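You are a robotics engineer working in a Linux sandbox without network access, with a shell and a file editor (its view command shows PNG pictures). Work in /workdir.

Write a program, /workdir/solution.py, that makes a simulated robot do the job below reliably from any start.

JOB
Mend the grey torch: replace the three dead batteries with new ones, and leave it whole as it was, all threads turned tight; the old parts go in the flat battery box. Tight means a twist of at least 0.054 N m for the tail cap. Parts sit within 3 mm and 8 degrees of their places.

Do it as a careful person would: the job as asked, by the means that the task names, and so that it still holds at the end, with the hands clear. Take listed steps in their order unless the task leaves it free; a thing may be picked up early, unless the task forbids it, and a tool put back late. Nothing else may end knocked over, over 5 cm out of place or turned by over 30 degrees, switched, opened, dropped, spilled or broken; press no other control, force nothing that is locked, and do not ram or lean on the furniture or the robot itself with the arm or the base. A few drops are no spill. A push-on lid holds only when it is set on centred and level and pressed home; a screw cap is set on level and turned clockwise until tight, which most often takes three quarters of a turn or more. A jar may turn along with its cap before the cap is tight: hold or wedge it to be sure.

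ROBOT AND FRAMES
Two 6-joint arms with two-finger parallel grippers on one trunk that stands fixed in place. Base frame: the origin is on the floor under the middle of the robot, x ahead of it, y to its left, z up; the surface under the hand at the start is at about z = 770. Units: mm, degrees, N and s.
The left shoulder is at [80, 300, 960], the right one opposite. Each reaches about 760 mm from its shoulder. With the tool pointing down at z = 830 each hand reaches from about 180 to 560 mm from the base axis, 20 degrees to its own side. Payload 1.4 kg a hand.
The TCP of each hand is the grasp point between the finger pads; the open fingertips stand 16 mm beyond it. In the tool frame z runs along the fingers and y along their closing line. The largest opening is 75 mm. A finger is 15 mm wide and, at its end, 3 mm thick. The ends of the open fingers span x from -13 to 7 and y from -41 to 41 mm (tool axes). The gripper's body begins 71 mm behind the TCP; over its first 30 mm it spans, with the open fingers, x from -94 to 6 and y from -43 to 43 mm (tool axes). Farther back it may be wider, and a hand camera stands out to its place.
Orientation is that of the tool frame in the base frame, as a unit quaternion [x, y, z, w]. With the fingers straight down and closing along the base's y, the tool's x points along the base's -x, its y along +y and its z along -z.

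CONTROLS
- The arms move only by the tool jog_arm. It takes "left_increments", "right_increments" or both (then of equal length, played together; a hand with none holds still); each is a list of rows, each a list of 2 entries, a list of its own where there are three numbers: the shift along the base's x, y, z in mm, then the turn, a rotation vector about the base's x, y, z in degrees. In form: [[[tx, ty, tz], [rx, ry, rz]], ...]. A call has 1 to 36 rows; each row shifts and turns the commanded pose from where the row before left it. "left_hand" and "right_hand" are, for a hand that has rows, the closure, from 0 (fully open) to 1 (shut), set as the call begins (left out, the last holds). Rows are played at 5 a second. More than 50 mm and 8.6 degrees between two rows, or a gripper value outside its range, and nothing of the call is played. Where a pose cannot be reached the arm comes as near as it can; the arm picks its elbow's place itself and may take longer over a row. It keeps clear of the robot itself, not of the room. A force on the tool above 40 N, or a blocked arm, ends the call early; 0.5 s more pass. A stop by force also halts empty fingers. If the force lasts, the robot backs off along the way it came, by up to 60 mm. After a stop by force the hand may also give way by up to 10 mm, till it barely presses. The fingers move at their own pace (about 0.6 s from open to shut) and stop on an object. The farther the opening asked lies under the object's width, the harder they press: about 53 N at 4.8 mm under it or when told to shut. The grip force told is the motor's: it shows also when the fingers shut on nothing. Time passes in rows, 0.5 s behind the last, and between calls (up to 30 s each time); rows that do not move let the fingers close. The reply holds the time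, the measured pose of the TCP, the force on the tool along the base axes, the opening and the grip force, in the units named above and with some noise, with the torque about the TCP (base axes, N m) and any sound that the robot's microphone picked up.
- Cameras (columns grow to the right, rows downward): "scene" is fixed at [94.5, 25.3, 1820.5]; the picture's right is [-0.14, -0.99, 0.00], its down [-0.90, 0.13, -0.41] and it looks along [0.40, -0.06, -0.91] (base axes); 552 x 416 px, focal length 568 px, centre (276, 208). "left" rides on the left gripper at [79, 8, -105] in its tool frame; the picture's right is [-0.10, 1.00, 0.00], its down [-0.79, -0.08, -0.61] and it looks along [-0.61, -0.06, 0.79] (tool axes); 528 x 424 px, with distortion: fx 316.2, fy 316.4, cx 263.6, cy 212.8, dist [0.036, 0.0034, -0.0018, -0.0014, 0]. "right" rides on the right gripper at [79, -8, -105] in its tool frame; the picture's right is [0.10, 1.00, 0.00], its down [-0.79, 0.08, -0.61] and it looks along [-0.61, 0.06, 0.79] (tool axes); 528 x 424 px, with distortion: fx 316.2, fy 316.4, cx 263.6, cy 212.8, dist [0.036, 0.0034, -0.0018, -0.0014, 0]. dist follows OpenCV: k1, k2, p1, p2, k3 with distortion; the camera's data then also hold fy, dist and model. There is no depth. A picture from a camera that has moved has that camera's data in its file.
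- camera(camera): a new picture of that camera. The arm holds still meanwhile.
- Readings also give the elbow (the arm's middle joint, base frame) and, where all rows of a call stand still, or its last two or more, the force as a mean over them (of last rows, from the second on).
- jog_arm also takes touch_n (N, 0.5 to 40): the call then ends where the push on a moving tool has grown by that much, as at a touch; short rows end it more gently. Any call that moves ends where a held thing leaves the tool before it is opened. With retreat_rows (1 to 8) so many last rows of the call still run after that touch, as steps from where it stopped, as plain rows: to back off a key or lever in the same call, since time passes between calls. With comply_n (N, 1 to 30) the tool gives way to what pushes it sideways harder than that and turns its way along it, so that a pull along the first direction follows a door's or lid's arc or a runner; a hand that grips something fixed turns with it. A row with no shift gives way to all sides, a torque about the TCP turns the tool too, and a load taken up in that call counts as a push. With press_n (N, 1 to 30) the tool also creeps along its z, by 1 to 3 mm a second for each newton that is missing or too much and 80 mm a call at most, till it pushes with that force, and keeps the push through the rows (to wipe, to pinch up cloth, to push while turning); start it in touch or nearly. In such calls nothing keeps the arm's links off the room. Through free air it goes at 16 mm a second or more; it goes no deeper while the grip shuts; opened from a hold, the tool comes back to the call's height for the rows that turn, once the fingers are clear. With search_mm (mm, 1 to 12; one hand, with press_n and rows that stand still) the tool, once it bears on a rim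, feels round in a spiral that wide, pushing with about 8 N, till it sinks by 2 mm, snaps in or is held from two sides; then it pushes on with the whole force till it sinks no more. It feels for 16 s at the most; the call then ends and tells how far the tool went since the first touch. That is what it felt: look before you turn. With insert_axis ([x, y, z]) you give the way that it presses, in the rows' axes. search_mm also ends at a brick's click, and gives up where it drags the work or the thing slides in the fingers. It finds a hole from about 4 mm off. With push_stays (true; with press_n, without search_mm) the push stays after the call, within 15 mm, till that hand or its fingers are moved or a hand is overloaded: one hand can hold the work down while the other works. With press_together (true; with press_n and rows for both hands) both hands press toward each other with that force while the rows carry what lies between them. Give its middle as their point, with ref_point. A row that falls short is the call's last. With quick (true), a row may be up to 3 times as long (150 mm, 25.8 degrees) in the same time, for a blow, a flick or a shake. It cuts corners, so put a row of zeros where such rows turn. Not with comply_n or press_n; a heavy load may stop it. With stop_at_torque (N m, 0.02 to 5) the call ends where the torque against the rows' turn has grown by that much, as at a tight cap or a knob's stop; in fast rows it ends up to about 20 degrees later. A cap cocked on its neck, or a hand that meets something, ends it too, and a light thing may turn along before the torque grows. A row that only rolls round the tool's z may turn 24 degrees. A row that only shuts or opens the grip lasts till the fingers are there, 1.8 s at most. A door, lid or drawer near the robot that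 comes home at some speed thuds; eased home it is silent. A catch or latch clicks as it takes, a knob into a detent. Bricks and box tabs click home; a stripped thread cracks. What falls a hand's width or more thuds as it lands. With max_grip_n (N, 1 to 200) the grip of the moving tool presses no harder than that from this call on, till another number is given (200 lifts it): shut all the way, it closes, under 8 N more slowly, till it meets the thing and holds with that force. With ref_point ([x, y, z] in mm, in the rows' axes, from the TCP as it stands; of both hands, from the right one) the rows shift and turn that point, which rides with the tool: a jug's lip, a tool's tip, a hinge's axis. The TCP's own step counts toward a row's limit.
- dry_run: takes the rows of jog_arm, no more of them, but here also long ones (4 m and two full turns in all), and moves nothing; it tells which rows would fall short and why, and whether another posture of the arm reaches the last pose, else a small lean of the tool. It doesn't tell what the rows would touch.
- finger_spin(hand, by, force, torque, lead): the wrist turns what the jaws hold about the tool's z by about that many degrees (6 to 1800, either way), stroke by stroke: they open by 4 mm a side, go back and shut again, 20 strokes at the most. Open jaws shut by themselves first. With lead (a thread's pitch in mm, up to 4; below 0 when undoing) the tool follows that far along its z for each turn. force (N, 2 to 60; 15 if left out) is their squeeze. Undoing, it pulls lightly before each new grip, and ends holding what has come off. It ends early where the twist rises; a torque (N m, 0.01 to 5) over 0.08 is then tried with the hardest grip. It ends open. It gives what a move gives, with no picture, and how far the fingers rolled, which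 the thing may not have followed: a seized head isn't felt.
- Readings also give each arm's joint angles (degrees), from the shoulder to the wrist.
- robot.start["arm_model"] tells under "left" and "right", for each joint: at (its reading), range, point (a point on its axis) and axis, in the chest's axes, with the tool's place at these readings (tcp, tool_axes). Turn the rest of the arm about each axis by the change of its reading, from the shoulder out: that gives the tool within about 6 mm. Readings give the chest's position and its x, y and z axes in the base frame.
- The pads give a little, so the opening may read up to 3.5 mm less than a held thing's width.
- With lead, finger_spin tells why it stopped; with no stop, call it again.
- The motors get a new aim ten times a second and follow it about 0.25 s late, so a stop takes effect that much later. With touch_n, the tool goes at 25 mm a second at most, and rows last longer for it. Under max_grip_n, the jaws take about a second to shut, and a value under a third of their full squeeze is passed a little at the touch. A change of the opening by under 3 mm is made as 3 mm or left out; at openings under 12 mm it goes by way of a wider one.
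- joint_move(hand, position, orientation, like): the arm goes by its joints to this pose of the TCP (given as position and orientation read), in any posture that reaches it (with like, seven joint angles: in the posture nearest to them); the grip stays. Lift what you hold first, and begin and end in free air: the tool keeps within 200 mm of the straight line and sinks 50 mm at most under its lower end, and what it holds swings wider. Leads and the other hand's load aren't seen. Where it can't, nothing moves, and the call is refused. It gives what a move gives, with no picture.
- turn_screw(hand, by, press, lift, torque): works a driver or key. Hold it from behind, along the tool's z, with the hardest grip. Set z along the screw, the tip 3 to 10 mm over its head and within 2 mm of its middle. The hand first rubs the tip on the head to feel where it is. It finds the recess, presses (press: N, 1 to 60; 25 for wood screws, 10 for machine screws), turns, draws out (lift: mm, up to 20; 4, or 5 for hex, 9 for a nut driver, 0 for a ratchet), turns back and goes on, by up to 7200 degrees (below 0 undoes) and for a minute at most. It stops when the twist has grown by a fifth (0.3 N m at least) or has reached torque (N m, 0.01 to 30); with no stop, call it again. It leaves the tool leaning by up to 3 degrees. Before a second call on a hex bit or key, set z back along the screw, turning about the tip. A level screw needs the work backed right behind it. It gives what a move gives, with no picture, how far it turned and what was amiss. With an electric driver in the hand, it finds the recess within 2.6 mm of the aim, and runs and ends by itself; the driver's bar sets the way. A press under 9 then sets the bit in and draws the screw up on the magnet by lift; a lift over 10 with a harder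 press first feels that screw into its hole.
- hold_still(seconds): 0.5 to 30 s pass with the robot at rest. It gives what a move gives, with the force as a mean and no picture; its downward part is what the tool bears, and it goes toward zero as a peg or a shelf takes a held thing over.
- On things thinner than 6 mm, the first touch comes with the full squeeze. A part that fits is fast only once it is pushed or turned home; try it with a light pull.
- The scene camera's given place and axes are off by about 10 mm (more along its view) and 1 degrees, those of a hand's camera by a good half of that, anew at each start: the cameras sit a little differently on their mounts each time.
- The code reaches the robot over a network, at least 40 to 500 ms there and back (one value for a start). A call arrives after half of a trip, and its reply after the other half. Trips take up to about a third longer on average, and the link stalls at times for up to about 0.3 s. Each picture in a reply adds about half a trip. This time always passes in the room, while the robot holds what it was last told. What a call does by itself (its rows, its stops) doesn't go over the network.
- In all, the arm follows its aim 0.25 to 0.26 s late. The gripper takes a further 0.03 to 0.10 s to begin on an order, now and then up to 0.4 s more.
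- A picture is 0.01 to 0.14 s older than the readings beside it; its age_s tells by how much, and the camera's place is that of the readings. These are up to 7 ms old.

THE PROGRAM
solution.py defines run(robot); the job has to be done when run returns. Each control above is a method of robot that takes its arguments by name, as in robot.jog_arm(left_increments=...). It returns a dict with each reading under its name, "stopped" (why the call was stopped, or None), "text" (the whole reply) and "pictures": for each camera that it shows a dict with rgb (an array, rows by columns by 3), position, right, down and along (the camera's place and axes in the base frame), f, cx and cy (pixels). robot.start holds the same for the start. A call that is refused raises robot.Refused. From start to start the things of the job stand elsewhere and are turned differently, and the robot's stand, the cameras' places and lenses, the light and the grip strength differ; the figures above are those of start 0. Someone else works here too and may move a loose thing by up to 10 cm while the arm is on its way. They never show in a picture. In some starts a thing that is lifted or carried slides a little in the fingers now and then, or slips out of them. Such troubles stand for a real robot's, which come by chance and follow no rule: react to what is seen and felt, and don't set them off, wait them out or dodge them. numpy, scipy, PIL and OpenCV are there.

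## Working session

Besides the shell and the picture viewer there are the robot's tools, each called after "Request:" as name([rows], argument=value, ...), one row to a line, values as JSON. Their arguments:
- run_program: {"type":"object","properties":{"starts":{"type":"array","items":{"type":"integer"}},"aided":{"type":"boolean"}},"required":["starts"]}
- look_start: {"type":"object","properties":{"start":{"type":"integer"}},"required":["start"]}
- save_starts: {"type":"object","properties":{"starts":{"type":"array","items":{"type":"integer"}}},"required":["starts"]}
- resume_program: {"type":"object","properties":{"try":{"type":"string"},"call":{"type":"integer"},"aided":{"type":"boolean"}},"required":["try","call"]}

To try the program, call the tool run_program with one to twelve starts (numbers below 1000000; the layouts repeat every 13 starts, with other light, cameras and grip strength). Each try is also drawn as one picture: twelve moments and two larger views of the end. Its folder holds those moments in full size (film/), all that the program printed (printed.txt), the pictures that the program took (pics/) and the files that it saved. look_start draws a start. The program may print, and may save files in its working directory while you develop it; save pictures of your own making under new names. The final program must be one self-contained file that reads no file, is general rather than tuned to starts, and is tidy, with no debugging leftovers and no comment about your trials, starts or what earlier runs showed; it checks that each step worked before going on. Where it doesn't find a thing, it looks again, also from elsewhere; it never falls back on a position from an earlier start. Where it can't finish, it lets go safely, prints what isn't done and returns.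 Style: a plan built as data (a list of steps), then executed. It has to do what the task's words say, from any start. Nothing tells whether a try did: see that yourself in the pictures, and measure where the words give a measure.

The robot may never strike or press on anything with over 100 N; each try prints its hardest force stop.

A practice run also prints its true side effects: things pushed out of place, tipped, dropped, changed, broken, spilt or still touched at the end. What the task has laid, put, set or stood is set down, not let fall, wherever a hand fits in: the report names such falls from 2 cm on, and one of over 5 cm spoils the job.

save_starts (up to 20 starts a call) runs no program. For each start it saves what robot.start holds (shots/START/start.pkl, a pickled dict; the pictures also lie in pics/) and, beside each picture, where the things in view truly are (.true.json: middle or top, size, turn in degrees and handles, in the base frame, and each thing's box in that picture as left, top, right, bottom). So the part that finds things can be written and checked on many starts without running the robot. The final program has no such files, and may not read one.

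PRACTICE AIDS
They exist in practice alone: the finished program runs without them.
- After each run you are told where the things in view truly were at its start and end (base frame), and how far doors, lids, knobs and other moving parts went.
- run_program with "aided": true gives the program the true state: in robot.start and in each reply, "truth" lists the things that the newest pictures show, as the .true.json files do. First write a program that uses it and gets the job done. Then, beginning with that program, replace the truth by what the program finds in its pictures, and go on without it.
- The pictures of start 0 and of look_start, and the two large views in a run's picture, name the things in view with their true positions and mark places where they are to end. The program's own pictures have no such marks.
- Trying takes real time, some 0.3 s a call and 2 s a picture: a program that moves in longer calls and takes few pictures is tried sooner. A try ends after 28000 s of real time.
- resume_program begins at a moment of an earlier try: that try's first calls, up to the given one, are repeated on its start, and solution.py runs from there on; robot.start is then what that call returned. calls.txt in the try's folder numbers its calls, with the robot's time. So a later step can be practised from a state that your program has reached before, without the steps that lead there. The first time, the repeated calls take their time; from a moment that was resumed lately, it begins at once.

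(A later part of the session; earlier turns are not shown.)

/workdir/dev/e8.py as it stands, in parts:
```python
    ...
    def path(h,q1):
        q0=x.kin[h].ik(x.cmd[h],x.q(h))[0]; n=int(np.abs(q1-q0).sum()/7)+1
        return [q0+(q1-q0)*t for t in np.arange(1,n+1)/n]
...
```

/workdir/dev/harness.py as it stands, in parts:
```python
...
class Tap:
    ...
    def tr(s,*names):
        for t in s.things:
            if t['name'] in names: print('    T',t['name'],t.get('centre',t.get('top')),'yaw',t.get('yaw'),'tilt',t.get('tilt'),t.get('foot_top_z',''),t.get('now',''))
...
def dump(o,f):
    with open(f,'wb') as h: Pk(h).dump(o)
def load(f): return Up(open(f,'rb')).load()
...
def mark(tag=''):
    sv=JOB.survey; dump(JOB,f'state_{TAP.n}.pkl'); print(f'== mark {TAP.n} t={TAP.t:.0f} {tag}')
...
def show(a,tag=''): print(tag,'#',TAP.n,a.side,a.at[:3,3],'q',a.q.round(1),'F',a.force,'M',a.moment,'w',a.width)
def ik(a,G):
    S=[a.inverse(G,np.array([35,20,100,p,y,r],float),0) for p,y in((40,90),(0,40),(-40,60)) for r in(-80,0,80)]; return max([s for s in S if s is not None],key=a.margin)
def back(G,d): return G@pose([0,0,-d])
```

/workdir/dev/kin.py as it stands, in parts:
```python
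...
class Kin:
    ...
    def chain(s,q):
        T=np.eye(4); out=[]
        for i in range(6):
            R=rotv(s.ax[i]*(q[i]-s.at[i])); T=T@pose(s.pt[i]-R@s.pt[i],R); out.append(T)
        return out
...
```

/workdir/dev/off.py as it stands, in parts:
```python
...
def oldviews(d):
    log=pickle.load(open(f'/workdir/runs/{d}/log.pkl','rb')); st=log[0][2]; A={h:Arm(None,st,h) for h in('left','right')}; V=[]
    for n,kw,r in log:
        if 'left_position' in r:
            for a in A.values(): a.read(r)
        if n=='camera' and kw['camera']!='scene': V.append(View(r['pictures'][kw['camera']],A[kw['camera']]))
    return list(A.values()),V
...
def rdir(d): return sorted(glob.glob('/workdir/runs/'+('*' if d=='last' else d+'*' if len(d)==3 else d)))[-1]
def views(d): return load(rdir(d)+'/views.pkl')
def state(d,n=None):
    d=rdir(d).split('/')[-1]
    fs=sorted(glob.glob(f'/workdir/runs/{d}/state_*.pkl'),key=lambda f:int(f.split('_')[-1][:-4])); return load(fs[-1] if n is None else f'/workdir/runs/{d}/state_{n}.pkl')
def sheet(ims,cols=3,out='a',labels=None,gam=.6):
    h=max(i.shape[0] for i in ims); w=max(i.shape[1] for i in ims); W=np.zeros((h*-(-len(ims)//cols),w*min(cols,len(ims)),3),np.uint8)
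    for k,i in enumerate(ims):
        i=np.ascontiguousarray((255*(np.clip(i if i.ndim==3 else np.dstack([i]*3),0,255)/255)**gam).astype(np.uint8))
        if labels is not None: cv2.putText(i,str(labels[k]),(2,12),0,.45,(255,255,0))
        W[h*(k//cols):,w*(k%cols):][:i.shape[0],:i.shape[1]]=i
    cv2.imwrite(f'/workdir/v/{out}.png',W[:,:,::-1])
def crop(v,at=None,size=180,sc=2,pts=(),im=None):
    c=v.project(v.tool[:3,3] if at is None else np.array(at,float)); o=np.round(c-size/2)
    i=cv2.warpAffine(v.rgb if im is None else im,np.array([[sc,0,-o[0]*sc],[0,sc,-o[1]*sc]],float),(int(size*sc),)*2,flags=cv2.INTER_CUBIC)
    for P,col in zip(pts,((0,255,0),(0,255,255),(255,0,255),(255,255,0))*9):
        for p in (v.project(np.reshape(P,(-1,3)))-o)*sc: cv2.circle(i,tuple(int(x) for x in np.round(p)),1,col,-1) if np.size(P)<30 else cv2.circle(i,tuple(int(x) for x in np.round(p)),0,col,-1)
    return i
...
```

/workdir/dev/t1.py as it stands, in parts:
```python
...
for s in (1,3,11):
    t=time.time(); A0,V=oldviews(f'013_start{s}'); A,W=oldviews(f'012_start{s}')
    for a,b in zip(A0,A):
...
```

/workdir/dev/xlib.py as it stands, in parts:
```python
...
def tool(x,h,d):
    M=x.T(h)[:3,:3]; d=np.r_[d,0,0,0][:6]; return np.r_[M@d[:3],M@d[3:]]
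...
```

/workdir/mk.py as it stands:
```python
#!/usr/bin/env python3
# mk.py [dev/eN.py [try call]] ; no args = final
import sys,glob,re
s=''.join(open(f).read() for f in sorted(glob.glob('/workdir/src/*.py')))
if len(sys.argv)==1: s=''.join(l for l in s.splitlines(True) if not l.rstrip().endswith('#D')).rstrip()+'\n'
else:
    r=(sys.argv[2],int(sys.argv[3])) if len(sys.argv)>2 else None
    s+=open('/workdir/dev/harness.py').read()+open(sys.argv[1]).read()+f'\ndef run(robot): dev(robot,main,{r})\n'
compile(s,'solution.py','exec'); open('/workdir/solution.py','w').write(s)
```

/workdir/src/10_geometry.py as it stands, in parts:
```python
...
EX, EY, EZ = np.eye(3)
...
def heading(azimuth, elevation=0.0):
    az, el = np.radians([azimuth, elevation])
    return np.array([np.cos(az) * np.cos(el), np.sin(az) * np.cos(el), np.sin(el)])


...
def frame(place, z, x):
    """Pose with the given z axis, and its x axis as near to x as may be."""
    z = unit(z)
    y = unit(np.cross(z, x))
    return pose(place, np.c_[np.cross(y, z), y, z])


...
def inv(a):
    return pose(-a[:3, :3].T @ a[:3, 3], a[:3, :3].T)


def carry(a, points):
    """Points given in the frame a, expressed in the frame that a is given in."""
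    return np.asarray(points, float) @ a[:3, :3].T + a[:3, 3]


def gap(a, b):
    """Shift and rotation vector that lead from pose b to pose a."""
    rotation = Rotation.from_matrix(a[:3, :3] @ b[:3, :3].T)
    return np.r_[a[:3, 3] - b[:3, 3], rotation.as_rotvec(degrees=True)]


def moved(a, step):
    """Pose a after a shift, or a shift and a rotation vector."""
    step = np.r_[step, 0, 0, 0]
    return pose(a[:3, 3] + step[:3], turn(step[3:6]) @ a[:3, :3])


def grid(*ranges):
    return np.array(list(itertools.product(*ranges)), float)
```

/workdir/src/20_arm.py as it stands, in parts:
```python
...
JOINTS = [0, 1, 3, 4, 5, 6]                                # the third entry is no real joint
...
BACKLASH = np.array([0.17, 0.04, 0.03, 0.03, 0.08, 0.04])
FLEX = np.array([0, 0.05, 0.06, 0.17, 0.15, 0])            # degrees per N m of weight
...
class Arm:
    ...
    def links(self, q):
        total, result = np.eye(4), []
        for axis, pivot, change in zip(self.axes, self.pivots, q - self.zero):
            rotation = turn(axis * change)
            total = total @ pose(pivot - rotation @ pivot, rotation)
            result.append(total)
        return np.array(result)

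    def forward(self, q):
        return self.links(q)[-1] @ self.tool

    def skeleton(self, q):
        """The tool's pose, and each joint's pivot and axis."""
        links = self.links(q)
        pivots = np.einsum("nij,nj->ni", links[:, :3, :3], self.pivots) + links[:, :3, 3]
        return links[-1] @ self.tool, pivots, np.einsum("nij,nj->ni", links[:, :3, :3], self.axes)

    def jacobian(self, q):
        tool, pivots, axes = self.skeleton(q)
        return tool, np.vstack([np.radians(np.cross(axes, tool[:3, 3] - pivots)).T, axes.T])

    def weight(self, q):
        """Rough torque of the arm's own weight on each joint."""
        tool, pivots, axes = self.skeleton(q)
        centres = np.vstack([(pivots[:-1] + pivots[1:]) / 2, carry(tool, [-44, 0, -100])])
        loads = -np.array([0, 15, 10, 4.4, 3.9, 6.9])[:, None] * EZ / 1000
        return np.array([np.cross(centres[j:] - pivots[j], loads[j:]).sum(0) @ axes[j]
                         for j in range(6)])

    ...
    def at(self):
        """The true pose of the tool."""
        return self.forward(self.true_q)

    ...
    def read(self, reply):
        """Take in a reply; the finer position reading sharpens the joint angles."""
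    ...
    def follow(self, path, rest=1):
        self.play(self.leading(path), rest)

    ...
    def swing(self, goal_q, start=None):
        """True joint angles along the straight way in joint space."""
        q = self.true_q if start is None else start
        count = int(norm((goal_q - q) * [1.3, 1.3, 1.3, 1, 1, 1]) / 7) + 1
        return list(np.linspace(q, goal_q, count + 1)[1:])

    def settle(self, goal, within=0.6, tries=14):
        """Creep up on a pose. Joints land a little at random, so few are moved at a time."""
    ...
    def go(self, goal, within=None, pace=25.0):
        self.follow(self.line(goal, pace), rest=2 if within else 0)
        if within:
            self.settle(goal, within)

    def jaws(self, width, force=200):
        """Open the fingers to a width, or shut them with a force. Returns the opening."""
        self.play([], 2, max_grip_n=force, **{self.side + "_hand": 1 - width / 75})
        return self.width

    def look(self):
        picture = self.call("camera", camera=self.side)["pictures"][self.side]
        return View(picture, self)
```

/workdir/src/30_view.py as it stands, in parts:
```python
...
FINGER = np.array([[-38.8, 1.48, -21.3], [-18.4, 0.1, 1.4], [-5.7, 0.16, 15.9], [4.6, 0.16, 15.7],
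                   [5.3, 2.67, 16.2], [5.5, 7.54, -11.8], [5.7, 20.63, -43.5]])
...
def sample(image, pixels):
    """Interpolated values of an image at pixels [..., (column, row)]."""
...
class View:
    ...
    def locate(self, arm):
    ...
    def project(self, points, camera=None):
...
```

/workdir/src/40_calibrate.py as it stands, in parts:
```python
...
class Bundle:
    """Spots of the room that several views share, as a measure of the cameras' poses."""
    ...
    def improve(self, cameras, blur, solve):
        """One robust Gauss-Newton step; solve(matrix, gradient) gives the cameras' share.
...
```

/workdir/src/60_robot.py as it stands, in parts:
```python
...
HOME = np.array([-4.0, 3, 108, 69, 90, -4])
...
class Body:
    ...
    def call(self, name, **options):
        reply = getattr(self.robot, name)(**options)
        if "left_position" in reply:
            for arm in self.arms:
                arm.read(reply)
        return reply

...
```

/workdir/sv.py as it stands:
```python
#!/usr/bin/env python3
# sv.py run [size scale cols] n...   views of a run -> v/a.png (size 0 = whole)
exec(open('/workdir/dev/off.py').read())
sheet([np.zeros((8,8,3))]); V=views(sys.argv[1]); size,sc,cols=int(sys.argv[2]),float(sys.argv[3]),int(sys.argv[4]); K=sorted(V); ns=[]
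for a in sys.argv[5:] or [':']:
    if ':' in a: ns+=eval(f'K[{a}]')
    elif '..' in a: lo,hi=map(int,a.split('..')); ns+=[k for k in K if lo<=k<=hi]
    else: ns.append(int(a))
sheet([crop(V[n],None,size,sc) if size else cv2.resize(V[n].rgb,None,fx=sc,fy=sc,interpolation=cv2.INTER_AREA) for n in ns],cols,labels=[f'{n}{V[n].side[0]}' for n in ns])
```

```bash
cd /workdir && cat > dev/e12.py <<'EOF'
def main(j):
    TAP.n=204; L,R=j.arms; r=j.call('hold_still',seconds=.5)
    for a in j.arms: a.command=a.q
    R.follow(R.swing(HOME))
    L.jaws(75); L.follow(L.swing(ik(L,frame([300,0,880],-EZ,heading(116)))),3); L.look(); t=TAP.truth["battery carrier"]
    G=back(frame(t["centre"],heading(t["yaw"]+180,-62),EZ),7); L.go(back(G,40),1); L.look(); TAP.tr('battery carrier','dead battery')
    L.go(G,.6); L.look(); print(L.jaws(0,25)); L.look(); L.go(moved(G,[0,0,110])); L.look()
    C=frame([290,50,900],heading(-118,-30),EZ); A=back(C,7); L.follow(L.swing(ik(L,A)),3); L.settle(A); L.look(); TAP.tr('battery carrier','dead battery'); show(L)
    B=frame(C[:3,3],heading(62,-30),heading(152)); R.follow(R.swing(ik(R,moved(back(B,70),[0,0,40]))),3); R.look(); R.jaws(14); R.go(back(B,45),.6); R.look(); L.look(); show(R)
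    mark(); d=R.at[:3,2]; print(TAP.rb.dry_run(right_increments=[[list(d*3),[0,0,0]]]*25)['text'])
EOF
./mk.py dev/e12.py 014_start1 72
```

```text
(no output)
```

Request:
resume_program(try="018_start1", call=202, aided=true)

```text
start 1: the program ran to its end; ended at 283 s after 5 calls; force stops 0; side effects: torch/cap on the floor; picture: runs/019_start1/film.png
truly, at the start (base frame, mm): torch middle [342.0, 147.0, 822.0], turned -41.0 degrees; new white battery middle [408.0, 299.0, 798.0], turned 150.0 degrees; new white battery middle [409.0, 254.0, 798.0], turned 150.0 degrees; new white battery middle [410.0, 209.0, 798.0], turned 150.0 degrees; tail cap middle [342.0, 147.0, 867.0], turned -41.0 degrees; lower case middle [415.0, -355.0, 796.0], turned -90.0 degrees; battery stand middle [427.0, 254.0, 781.0], turned -89.0 degrees; assembly board middle [355.0, -355.0, 779.0], turned -90.0 degrees; dynamo middle [415.0, -220.0, 791.0], turned -90.0 degrees; upper case middle [305.0, -355.0, 792.0], turned -90.0 degrees; middle gear middle [310.0, -220.0, 786.0], turned -90.0 degrees; untested alkaline battery middle [539.0, -317.0, 779.0], turned 157.0 degrees; test battery box middle [542.0, -330.0, 791.0], turned -95.0 degrees; small gear middle [415.0, -155.0, 788.0], turned -90.0 degrees; untested alkaline battery middle [550.0, -295.0, 779.0], turned -3.0 degrees; untested alkaline battery middle [542.0, -356.0, 779.0], turned 17.0 degrees
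truly, at the end (base frame, mm): battery carrier middle [299.0, -3.0, 782.0], turned -66.0 degrees; torch middle [428.0, -27.0, 786.0], turned -69.0 degrees; new white battery middle [408.0, 299.0, 798.0], turned 150.0 degrees; new white battery middle [409.0, 254.0, 798.0], turned 150.0 degrees; new white battery middle [410.0, 209.0, 798.0], turned 150.0 degrees; dead battery middle [302.0, -6.0, 787.0], turned 23.0 degrees; dead battery middle [294.0, 2.0, 782.0], turned -157.0 degrees; grey torch carrier second contact spring middle [316.0, 12.0, 782.0], slid to 1.1 (shut 0.0, open 3.0); grey torch carrier first contact spring middle [281.0, -16.0, 788.0], slid to 1.1 (shut 0.0, open 3.0); storage cell middle [325.0, -103.0, 789.0], turned -90.0 degrees; upper case middle [305.0, -355.0, 792.0], turned -90.0 degrees; storage cell middle [405.0, -103.0, 789.0], turned -90.0 degrees; grey torch zoom head middle [462.0, -14.0, 786.0], slid to 0.3 (shut 0.0, open 14.0); drive gear middle [310.0, -155.0, 792.0], turned -90.0 degrees; assembly board middle [355.0, -355.0, 779.0], turned -90.0 degrees; middle gear middle [310.0, -220.0, 786.0], turned -90.0 degrees
truly, parts that move: grey torch zoom head slides from 0 (shut) to 14 (open) mm: 0.2 at the start, 0.2 to 0.3 on the way, 0.3 at the end; grey torch carrier second contact spring slides from 0 (shut) to 3 (open) mm: 1.1 at the start, 1.1 to 1.1 on the way, 1.1 at the end; grey torch carrier first contact spring slides from 0 (shut) to 3 (open) mm: 1.1 at the start, 1.1 to 1.1 on the way, 1.1 at the end
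Traceback (most recent call last):
  File "solution.py", line 629, in dev
    try: main(JOB)
         ~~~~^^^^^
  File "solution.py", line 641, in main
    G=back(frame(t["centre"],heading(t["yaw"]+180,-62),EZ),7); L.go(back(G,40),1); L.look(); TAP.tr('battery carrier','dead battery')
                                                               ~~~~^^^^^^^^^^^^^^
  File "solution.py", line 291, in go
    self.follow(self.line(goal, pace), rest=2 if within else 0)
                ~~~~~~~~~^^^^^^^^^^^^
  File "solution.py", line 262, in line
    q = self.solve(moved(origin, step * share), q)
  File "solution.py", line 195, in solve
    raise Trouble(f"the {self.side} hand cannot reach {goal[:3, 3].round()}")
<run_path>.Trouble: the left hand cannot reach [306. -18. 838.]

== mark 209 t=282 end
```

```bash
cd /workdir && ./sv.py last 0 .9 3 1:; tail -2 runs/019*/calls.txt
```

```text
206 282.4 s jog_arm
207 282.5 s cameraTraceback (most recent call last):
  File "/workdir/./sv.py", line 9, in <module>
    sheet([crop(V[n],None,size,sc) if size else cv2.resize(V[n].rgb,None,fx=sc,fy=sc,interpolation=cv2.INTER_AREA) for n in ns],cols,labels=[f'{n}{V[n].side[0]}' for n in ns])
    ~~~~~^^^^^^^^^^^^^^^^^^^^^^^^^^^^^^^^^^^^^^^^^^^^^^^^^^^^^^^^^^^^^^^^^^^^^^^^^^^^^^^^^^^^^^^^^^^^^^^^^^^^^^^^^^^^^^^^^^^^^^^^^^^^^^^^^^^^^^^^^^^^^^^^^^^^^^^^^^^^^^^^^^^^^^
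  File "<string>", line 19, in sheet
ValueError: max() iterable argument is empty
```

View /workdir/v/a.png

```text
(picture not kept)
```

```bash
cd /workdir && cat > dev/e12.py <<'EOF'
def main(j):
    TAP.n=202; L,R=j.arms; r=j.call('hold_still',seconds=.5)
    for a in j.arms: a.command=a.q
    R.jaws(75); R.follow(R.swing(ik(R,frame([310,-30,870],heading(114,-62),EZ))),3); R.look(); t=TAP.truth["battery carrier"]
    G=back(frame(t["centre"],heading(t["yaw"]+180,-62),EZ),7); R.go(back(G,40),1); R.look(); TAP.tr('battery carrier','dead battery')
    R.go(G,.6); R.look(); print(R.jaws(0,25)); R.look(); R.go(moved(G,[0,0,110])); R.look()
    C=frame([290,-50,900],heading(118,-30),EZ); A=back(C,7); R.follow(R.swing(ik(R,A)),3); R.settle(A); R.look(); TAP.tr('battery carrier','dead battery'); show(R)
    B=frame(C[:3,3],heading(-62,-30),heading(-152)); L.follow(L.swing(ik(L,moved(back(B,70),[0,0,40]))),3); L.look(); L.jaws(14); L.go(back(B,45),.6); L.look(); R.look(); show(L)
    mark(); d=L.at[:3,2]; print(TAP.rb.dry_run(left_increments=[[list(d*3),[0,0,0]]]*25)['text'])
EOF
./mk.py dev/e12.py 014_start1 72
```

```text
(no output)
```

Request:
resume_program(try="018_start1", call=202, aided=true)

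```text
start 1: the program ran to its end; ended at 343 s after 62 calls; force stops 0; side effects: wt cell tipped; torch/cap on the floor; wt cell was pushed out of place; picture: runs/020_start1/film.png
truly, at the start (base frame, mm): torch middle [342.0, 147.0, 822.0], turned -41.0 degrees; new white battery middle [408.0, 299.0, 798.0], turned 150.0 degrees; new white battery middle [409.0, 254.0, 798.0], turned 150.0 degrees; new white battery middle [410.0, 209.0, 798.0], turned 150.0 degrees; tail cap middle [342.0, 147.0, 867.0], turned -41.0 degrees; lower case middle [415.0, -355.0, 796.0], turned -90.0 degrees; battery stand middle [427.0, 254.0, 781.0], turned -89.0 degrees; assembly board middle [355.0, -355.0, 779.0], turned -90.0 degrees; dynamo middle [415.0, -220.0, 791.0], turned -90.0 degrees; upper case middle [305.0, -355.0, 792.0], turned -90.0 degrees; middle gear middle [310.0, -220.0, 786.0], turned -90.0 degrees; untested alkaline battery middle [539.0, -317.0, 779.0], turned 157.0 degrees; test battery box middle [542.0, -330.0, 791.0], turned -95.0 degrees; small gear middle [415.0, -155.0, 788.0], turned -90.0 degrees; untested alkaline battery middle [550.0, -295.0, 779.0], turned -3.0 degrees; untested alkaline battery middle [542.0, -356.0, 779.0], turned 17.0 degrees
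truly, at the end (base frame, mm): battery carrier middle [280.0, 39.0, 782.0], turned -67.0 degrees; torch middle [431.0, -26.0, 786.0], turned -69.0 degrees; new white battery middle [408.0, 299.0, 798.0], turned 150.0 degrees; new white battery middle [409.0, 254.0, 798.0], turned 150.0 degrees; new white battery middle [410.0, 209.0, 798.0], turned 150.0 degrees; dead battery middle [281.0, 34.0, 786.0], turned -156.0 degrees; dead battery middle [279.0, 46.0, 784.0], turned 23.0 degrees; storage cell middle [342.0, -100.0, 787.0], turned -80.0 degrees; grey torch carrier second contact spring middle [302.0, 43.0, 787.0], slid to 1.2 (shut 0.0, open 3.0); drive gear middle [310.0, -155.0, 792.0], turned -90.0 degrees; storage cell middle [405.0, -103.0, 789.0], turned -90.0 degrees; small gear middle [415.0, -155.0, 788.0], turned -90.0 degrees; grey torch zoom head middle [465.0, -13.0, 786.0], slid to 0.3 (shut 0.0, open 14.0); dynamo middle [415.0, -220.0, 791.0], turned -90.0 degrees; flat alkaline battery middle [558.0, -197.0, 800.0], turned -120.0 degrees; flat battery box middle [557.0, -197.0, 791.0], turned -70.0 degrees
truly, parts that move: grey torch carrier first contact spring slides from 0 (shut) to 3 (open) mm: 1.1 at the start, 1.1 to 1.2 on the way, 1.2 at the end; grey torch carrier second contact spring slides from 0 (shut) to 3 (open) mm: 1.1 at the start, 1.1 to 1.2 on the way, 1.2 at the end; grey torch zoom head slides from 0 (shut) to 14 (open) mm: 0.3 at the start, 0.3 to 0.3 on the way, 0.3 at the end; grey torch carrier third contact spring slides from 0 (shut) to 3 (open) mm: 1.2 at the start, 1.2 to 1.2 on the way, 1.2 at the end
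    T battery carrier [299.0, -3.0, 782.0] yaw -66.0 tilt 90 [765.0, 798.0] 
    T dead battery [302.0, -6.0, 787.0] yaw 23.0 tilt 34 [780.0, 794.0] 
    T dead battery [294.0, 2.0, 782.0] yaw -157.0 tilt 86 [777.0, 788.0] 
0.6
    T battery carrier [280.0, 39.0, 782.0] yaw -67.0 tilt 90 [768.0, 796.0] 
    T dead battery [282.0, 39.0, 775.0] yaw 24.0 tilt 168 [769.0, 781.0] 
    T dead battery [281.0, 34.0, 786.0] yaw -156.0 tilt 48 [779.0, 794.0] 
    T dead battery [279.0, 46.0, 784.0] yaw 23.0 tilt 72 [777.0, 790.0] 
 # 243 right [292.79 -54.83 903.72] q [ 18.2  30.9 112.8  50.   32.2  70.9] F [-1.7  0.4 -1.2] M [-0.03 -0.06  0.03] w 0.6
 # 263 left [271.53 -15.51 922.74] q [ 41.3  -3.4 151.1 -29.   70.7  79.3] F [-0.2  2.   1.1] M [ 0.01 -0.02 -0.03] w 14.0
== mark 263 t=342 
every row is in reach
== mark 263 t=342 end
```

```bash
cd /workdir && ./sv.py last 0 1 3 2:4 5:; tail -2 runs/020*/calls.txt
```

```text
263 342.8 s camera
264 342.9 s dry_run
```

View /workdir/v/a.png

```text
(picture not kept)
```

```bash
cd /workdir && cat > dev/t8.py <<'EOF'
exec(open('/workdir/dev/off.py').read())
V=views('020'); K=sorted(V); j=state('020'); ims=[]
def cyl(c,ax,r,hs):
    F=frame(c,ax,[.1,.2,1]); return carry(F,[r*heading(a)+h*EZ for a in range(0,360,6) for h in hs])
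for n in K[:3]:
    v=V[n]; t=[t for t in v.truth if t['name']=='battery carrier'][0]; print(n,t['centre'],carry(inv(v.tool),t['centre']))
    ims.append(crop(v,t['centre'],200,2.5,[cyl(t['centre'],heading(t['yaw']+90),12,(-26,26))]))
for n in K[-3:]:
    v=V[n]; T,w=v.hands['left' if v.side=='right' else 'right']; F=np.vstack([np.linspace(a,b,20) for a,b in zip(FINGER,FINGER[1:])])+EY*w/2
    ims.append(crop(v,carry(T,[0,0,0]),125,4,[carry(T,F),carry(T,F*[1,-1,1])]))
sheet(ims)
R=j.right; G=back(frame([299,-3,782],heading(114,-62),EZ),7)
for n,name,kw,r in load(rdir('020')+'/log.pkl'):
    if name=='jog_arm' and K[1]-2<n<K[2]: R.read(r); print(n,gap(inv(G)@R.at,np.eye(4)),R.force)
EOF
python3 dev/t8.py
```

```text
206 [299.0, -3.0, 782.0] [-12.85   2.28  92.65]
221 [299.0, -3.0, 782.0] [ 0.77 -0.69 47.36]
229 [280.0, 39.0, 782.0] [40.55  0.36 28.89]
220 [ -0.67   0.1  -40.48  -0.85   0.05   0.36] [-0.2 -1.   1.1]
222 [ 1.25 -1.73 -1.7   0.35  0.25  0.35] [ 0.6 -1.7  1.5]
223 [ 0.92 -0.61 -1.46  0.06  0.14  0.15] [-1.6 -1.6  1.9]
224 [ 1.19  1.02 -1.39 -0.34  0.22 -0.07] [-0.8 -0.5  2.3]
225 [ 1.13  0.88 -1.33 -0.31  0.22 -0.05] [ 0.  -1.   1.8]
226 [ 0.52  0.39 -0.36 -0.16  0.19  0.03] [-1.9 -0.6  3.3]
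227 [ 0.65  0.47 -0.56 -0.19  0.19  0.01] [0.8 0.4 0.9]
228 [ 0.36  0.05 -0.46 -0.2   0.1  -0.54] [0.  0.5 1.4]
```

View /workdir/v/a.png

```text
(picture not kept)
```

```bash
cd /workdir; cat >> dev/off.py <<'EOF'
def cyl(c,ax,r,hs,step=6):
    F=frame(c,ax,[.1,.2,1]); return carry(F,[r*heading(a)+h*EZ for a in range(0,360,step) for h in hs])
EOF
cat > dev/t9.py <<'EOF'
exec(open('/workdir/dev/off.py').read())
ims=[]
for s in range(12):
    j=state(f'014_start{s}',72); V=j.survey; T={}
    for v in V:
        for t in v.truth: T[t['name'],tuple(t.get('centre',t.get('top')))]=t
    cells=np.array([k[1] for k in T if k[0]=='new white battery']); cap=np.array([k[1] for k in T if k[0]=='tail cap'][0])
    # power symbol: brightest consistent spot near the truth
    def sc(P):
        S=[]
        for v in V:
            p=v.project(P); S.append(np.where(sample(v.free,p)>0,sample(v.b,p),np.nan))
        return np.nanmedian(S,0)
    for v in V:
        g=v.tone.mean(2); v.b=cv2.GaussianBlur(g,(0,0),2.5)-cv2.GaussianBlur(g,(0,0),6)
    P=cap+[0,0,8]+grid(*[np.arange(-24,25,1.5)]*3); p=P[np.nanargmax(sc(P))]; P=p+grid(*[np.arange(-3,3.1,.25)]*3); p=P[np.nanargmax(sc(P))]
    print(s,cap,p-cap-[0,0,8],np.nanmax(sc(P)).round(2),pickle.load(open(f'shots/{s}/start.pkl','rb'))['chest position'])
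    v=V[0]; ims.append(crop(v,(cap+cells.mean(0))/2,200,2,[np.vstack([cyl(c,EZ,5.25,(22,),30) for c in cells]+[cyl(cap,EZ,14.2,(9,-97))])+d for d in(0,p-cap-[0,0,8])]))
sheet(ims,4)
EOF
python3 dev/t9.py 2>/dev/null
```

```text
0 [439. -51. 867.] [16.25  4.5  -1.25] 0.33 [-0.1, -0.0, 960.0]
1 [342. 147. 867.] [-12.5   -1.5   -0.25] 0.47 [0.1, 0.1, 959.9]
2 [351.  87. 867.] [-2.   -0.25 -3.  ] 0.48 [-0.0, 0.0, 960.0]
3 [316. 228. 867.] [-7.25 -6.75  3.75] 0.29 [-0.1, 0.0, 960.1]
4 [ 440. -116.  867.] [-1.25  1.5  -0.75] 0.36 [-0.2, -0.1, 960.0]
5 [366. 173. 867.] [-12.75   1.75   0.5 ] 0.47 [0.2, -0.1, 960.0]
6 [454. -13. 867.] [ -4.75 -12.25  -2.75] 0.26 [0.0, 0.0, 960.1]
7 [357.  90. 867.] [ 0.25  0.   -1.  ] 0.49 [-0.0, -0.1, 960.0]
8 [289. 167. 867.] [-7.25  0.5   0.5 ] 0.46 [0.0, 0.1, 959.9]
9 [ 437. -102.  867.] [ 8.   13.25 -3.5 ] 0.25 [-0.1, -0.1, 960.0]
10 [355. 210. 867.] [-8.25  6.25 -0.25] 0.38 [0.1, -0.2, 960.0]
11 [263. 151. 867.] [20.   -9.   -1.25] 0.4 [0.1, 0.2, 960.1]
```

View /workdir/v/a.png

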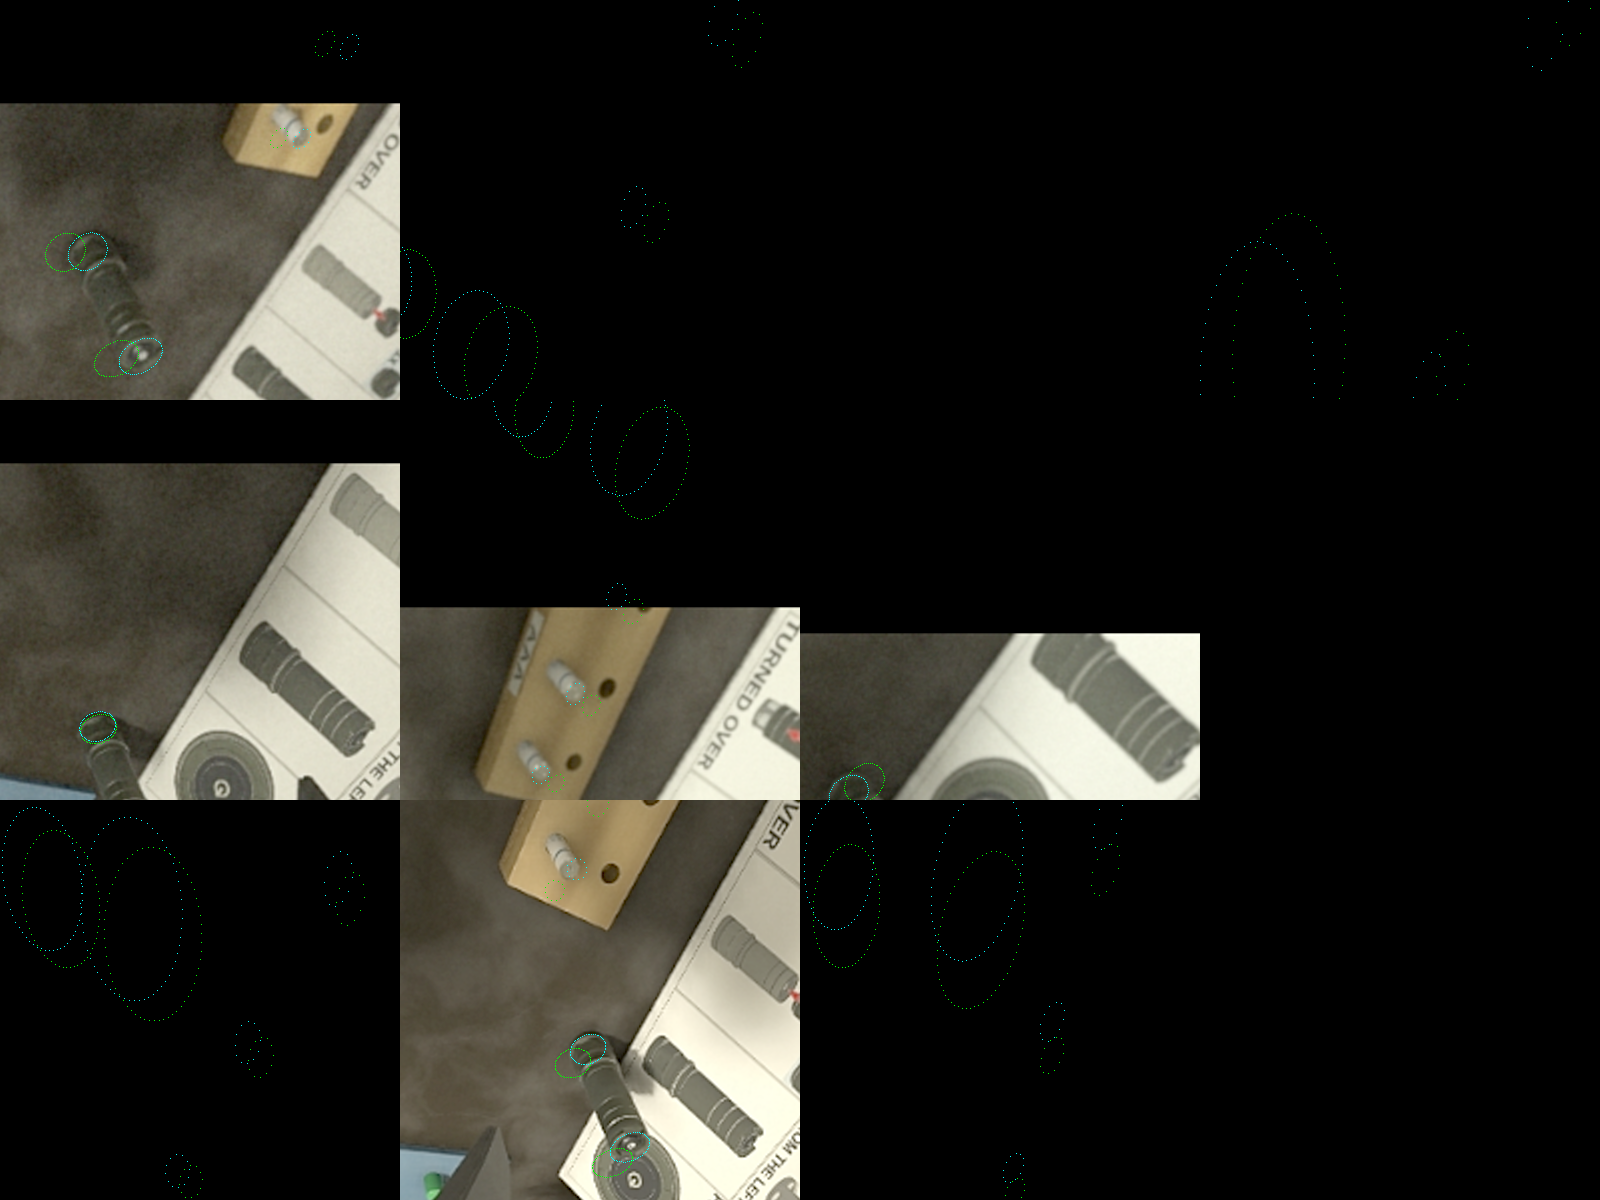

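```bash
cd /workdir; cat > dev/t10.py <<'EOF'
exec(open('/workdir/dev/off.py').read())
def fit(j,st,sig):
    arms,views=j.arms,j.survey; bundle,count=Bundle(views),len(views); own=[int(v.side=='right') for v in views]
    P=np.diag(np.r_[[1.2,.8,1,3,3,3,1e3,1e3,1e3]*2,[.4,.4,.4,.07,.07,.07]*count]**-2.); H=[]
    for k,a in enumerate(arms):
        h=np.c_[a.jacobian(np.array(st[a.side+'_joint angles'])[JOINTS])[1][:3],np.eye(3)]; P[9*k:9*k+9,9*k:9*k+9]+=h.T@h/sig**2; H.append(h)
    state=np.r_[arms[0].offset,0,0,0,arms[1].offset,np.zeros(3+6*count)]; chain=np.hstack([np.zeros((6*count,18)),np.eye(6*count)])
    for k,(v,o) in enumerate(zip(views,own)):
        _,pv,ax=arms[o].skeleton(v.q); chain[6*k:6*k+6,9*o:9*o+9]=np.c_[np.vstack([np.radians(np.cross(ax,v.camera[:3,3]-pv)).T,ax.T]),np.eye(6,3)]
    def solve(m,g):
        global C
        C=chain.T@m@chain+P; s=np.linalg.solve(C,chain.T@g-P@state); state[:]+=s; return chain@s
    for blur in (10,5,3,2,1,.7,.5,.5,.5,.5,.5,.5):
        cams=np.array([moved(v.camera,s) for v,s in zip(views,state[18:].reshape(-1,6))]); bundle.improve(cams,blur,lambda m,g:0*g); e=bundle.improve(cams,blur,solve)
        for v,o in zip(views,own): arms[o].offset=state[9*o:9*o+6].copy(); v.locate(arms[o]); v.camera=moved(v.camera,state[9*o+6:9*o+9])
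    sl=state[18:].reshape(-1,6); return state[:18].reshape(2,9),H,sl[:,:3].std(),sl[:,3:].std()
def symbol(V,cap):
    for v in V: g=v.tone.mean(2); v.b=cv2.GaussianBlur(g,(0,0),2.5)-cv2.GaussianBlur(g,(0,0),6)
    def sc(P): return np.nanmedian([np.where(sample(v.free,p)>0,sample(v.b,p),np.nan) for v in V for p in [v.project(P)]],0)
    P=cap+grid(*[np.arange(-24,25,2)]*3); p=P[np.nanargmax(sc(P))]; P=p+grid(*[np.arange(-3,3.1,.25)]*3); return P[np.nanargmax(sc(P))]-cap
if __name__=='__main__':
  for s in (0,1,3,6,9,11):
    j=state(f'014_start{s}',72); st=pickle.load(open(f'shots/{s}/start.pkl','rb')); X,H,a,b=fit(j,st,20)
    cap=[t['centre'] for v in j.survey for t in v.truth if t['name']=='tail cap'][0]+8*EZ
    print(s,round(a,2),round(b,3),symbol(j.survey,cap)); [print('  ',x,h@x) for x,h in zip(X,H)]
EOF
python3 dev/t10.py 2>/dev/null
```

```text
0 0.3 0.085 [-2.5   0.25  0.75]
   [  0.12  -0.14  -0.15  -4.21   0.84   0.13 -19.61  -0.72   4.02] [-1.07  0.81  1.71]
   [ -0.07   0.14  -0.23  -4.86  -0.82   4.76 -20.02  -6.26   2.44] [ 1.35 -0.74 -1.72]
1 0.31 0.073 [-2.75 -1.5   0.75]
   [-0.22  0.41 -0.2   2.58  1.06 -0.13  7.86 -5.56 -0.09] [-2.41 -1.01  0.38]
   [-0.12 -0.07  0.47  2.9  -0.94 -1.69 16.65  0.12 -1.28] [ 2.03  0.93 -0.33]
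3 0.28 0.072 [ -1.25 -11.     2.5 ]
   [ 0.65 -0.03 -0.1   1.72  2.37 -4.78  5.49 -5.88 -1.93] [-1.07  0.88 -0.27]
   [ 0.65  0.29 -0.32  1.93  1.14  2.8   7.72 -3.47 -0.64] [ 0.94 -0.82  0.3 ]
6 0.31 0.081 [-1.25 -0.25 -2.  ]
   [ 0.06  0.04  0.2  -1.24 -0.65  2.58 -3.39  3.75  1.49] [ 0.61 -0.53 -0.35]
   [ 0.1   0.14  0.2   2.11  0.88 -1.99  9.31  3.64  0.21] [-0.81  0.15  0.4 ]
9 0.26 0.064 [-3.5  1.  -2. ]
   [ 0.88 -0.12  0.08  0.26  1.84 -0.13  3.27  0.22  0.27] [1.97 0.48 0.97]
   [  0.35   0.01  -0.2   -3.92   1.79   0.51 -19.42   2.47   1.39] [-1.87 -0.22 -0.96]
11 0.37 0.096 [-1.   -1.25  2.  ]
   [  0.41  -0.01   0.2   -6.83  -0.07  -1.06 -27.12   1.32   5.09] [ 0.53 -0.63 -0.73]
   [-0.45  0.22 -0.02  0.28 -1.7   2.64  0.9  -3.77  1.73] [-0.51  0.57  0.71]
```

```bash
cd /workdir; cat > dev/t11.py <<'EOF'
__name__='x'; exec(open('/workdir/dev/t10.py').read())
if not os.path.exists('dev/lin.pkl'):
    D=[]
    for s in range(12):
        j=state(f'014_start{s}',72); st=pickle.load(open(f'shots/{s}/start.pkl','rb'))
        if s!=8: j.survey+= [v for n,v in views(f'014_start{s}').items() if n>72]
        if s in(1,3,11):
            W=oldviews(f'012_start{s}')[1][::2]
            for v in W: v.locate(j.arms[v.side=='right'])
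            j.survey+=W
        X,H,a,b=fit(j,st,20); V=j.survey; B=Bundle(V); n=len(V); x=np.zeros(6*n); P=np.diag(np.tile([1,1,1,.2,.2,.2],n)**-2.); keep={}
        def solve(m,g): keep.update(m=m,g=g+m@x); d=np.linalg.solve(m+P,g-P@x); x[:]+=d; return d
        for blur in (10,5,3,2,1,.7,.5,.5,.5,.5,.5,.5):
            c=np.array([moved(v.camera,d) for v,d in zip(V,x.reshape(-1,6))]); B.improve(c,blur,lambda m,g:0*g); B.improve(c,blur,solve)
        cols={}
        for k,v in enumerate(V):
            o=int(v.side=='right'); a=j.arms[o]; q=v.q+a.offset; _,pv,ax=a.skeleton(q); p=(a.forward(q)@a.mount)[:3,3]; Rc=v.camera[:3,:3]; Ls=a.links(q)
            J=np.vstack([np.radians(np.cross(ax,p-pv)).T,ax.T]); q0=np.array(st[a.side+'_joint angles'])[JOINTS]; J0=np.vstack([a.jacobian(q0+a.offset)[1][:3],np.zeros((3,6))])
            w=a.offset*[0,0,0,1,1,1]; base=a.forward(q0)[:3,3]-a.forward(q0+w)[:3,3]
            def rot(R,c): return np.vstack([np.radians(np.cross(R.T,p-c)).T,R])
            d=dict(now=(J[:,:3]@a.offset[:3]+np.r_[X[o,6:]-base,0,0,0])[:,None],big=J[:,:3],wrist=(J-J0)[:,3:],base=np.eye(6,3),tilt=rot(np.eye(3),pv[0])[:,:2],
              flex=J*a.weight(v.q),lash=-J*v.lash,gain=J*(v.q-q0)/100,sin=np.c_[J*np.sin(np.radians(v.q)),J*np.cos(np.radians(v.q))],mpos=np.vstack([Rc,0*Rc]),mrot=rot(Rc,v.tool[:3,3]),link=np.hstack([np.vstack([L[:3,:3],0*Rc]) for L in Ls[:5]]),twist=np.hstack([rot(L[:3,:3],c) for L,c in zip(Ls[:5],pv[1:])]))
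            for name,M in d.items():
                m=M.shape[1]; cols.setdefault(name,np.zeros((6*n,2*m)))[6*k:6*k+6,o*m:o*m+m]=M
        D.append((keep['m'],keep['g'],cols,[(v.side,v.q) for v in V])); del j,V
    pickle.dump(D,open('dev/lin.pkl','wb'))
D=pickle.load(open('dev/lin.pkl','rb')); names=['big','base','tilt','flex','lash','gain','sin','mpos','mrot','link','twist']
E=[]
for m,g,c,_ in D:
    n=len(g)//6; S=np.linalg.inv(m+np.diag(np.tile([100]*3+[20]*3,n)**-2.)); y=S@g+c['now'].sum(1)
    E.append((S+9*c['wrist']@c['wrist'].T,y,[c[k]@c[k].T for k in names]+[np.diag(np.tile(np.repeat(e,3),n)) for e in np.eye(2)],np.hstack([c[k][:,:6]+c[k][:,6:] for k in('flex','lash')])))
def nll(l,ret=False):
    I=[np.linalg.inv(S+sum(np.exp(2*a)*k for a,k in zip(l,K))) for S,y,K,F in E]
    A=sum(F.T@i@F for i,(S,y,K,F) in zip(I,E))+np.eye(12)*10; b=np.linalg.solve(A,sum(F.T@i@y for i,(S,y,K,F) in zip(I,E))); f=0; G=0
    for i,(S,y,K,F) in zip(I,E):
        r=y-F@b; u=i@r; f+=r@u-np.linalg.slogdet(i)[1]; G=G+np.array([2*np.exp(2*a)*((i*k).sum()-u@k@u) for a,k in zip(l,K)])
    return (b,np.diag(np.linalg.inv(A))**.5) if ret else (f,G)
r=minimize(nll,np.log([.3,1,.1,.02,.02,.1,.1,.3,.1,.3,.05,.3,.07]),jac=True,method='L-BFGS-B',options=dict(maxiter=40))
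print(r.fun,{k:round(float(v),3) for k,v in zip(names+['spos','srot'],np.exp(r.x))}); b,e=nll(r.x,True); print((np.r_[FLEX,BACKLASH]+b).round(3).tolist(),e.round(3).tolist())
EOF
time python3 dev/t11.py 2>&1 | tail
```

```text
-5888.804016523403 {'big': 0.382, 'base': 2.438, 'tilt': 0.231, 'flex': 0.0, 'lash': 0.007, 'gain': 0.018, 'sin': 0.009, 'mpos': 0.343, 'mrot': 0.089, 'link': 0.178, 'twist': 0.021, 'spos': 0.194, 'srot': 0.041}
[0.0, 0.043, 0.033, 0.292, 0.887, -0.0, 0.164, 0.048, 0.017, 0.021, 0.06, 0.051] [0.316, 0.002, 0.006, 0.011, 0.024, 0.316, 0.002, 0.003, 0.003, 0.004, 0.003, 0.003]
real	2m38.679s
user	4m29.559s
sys	0m4.434s
```

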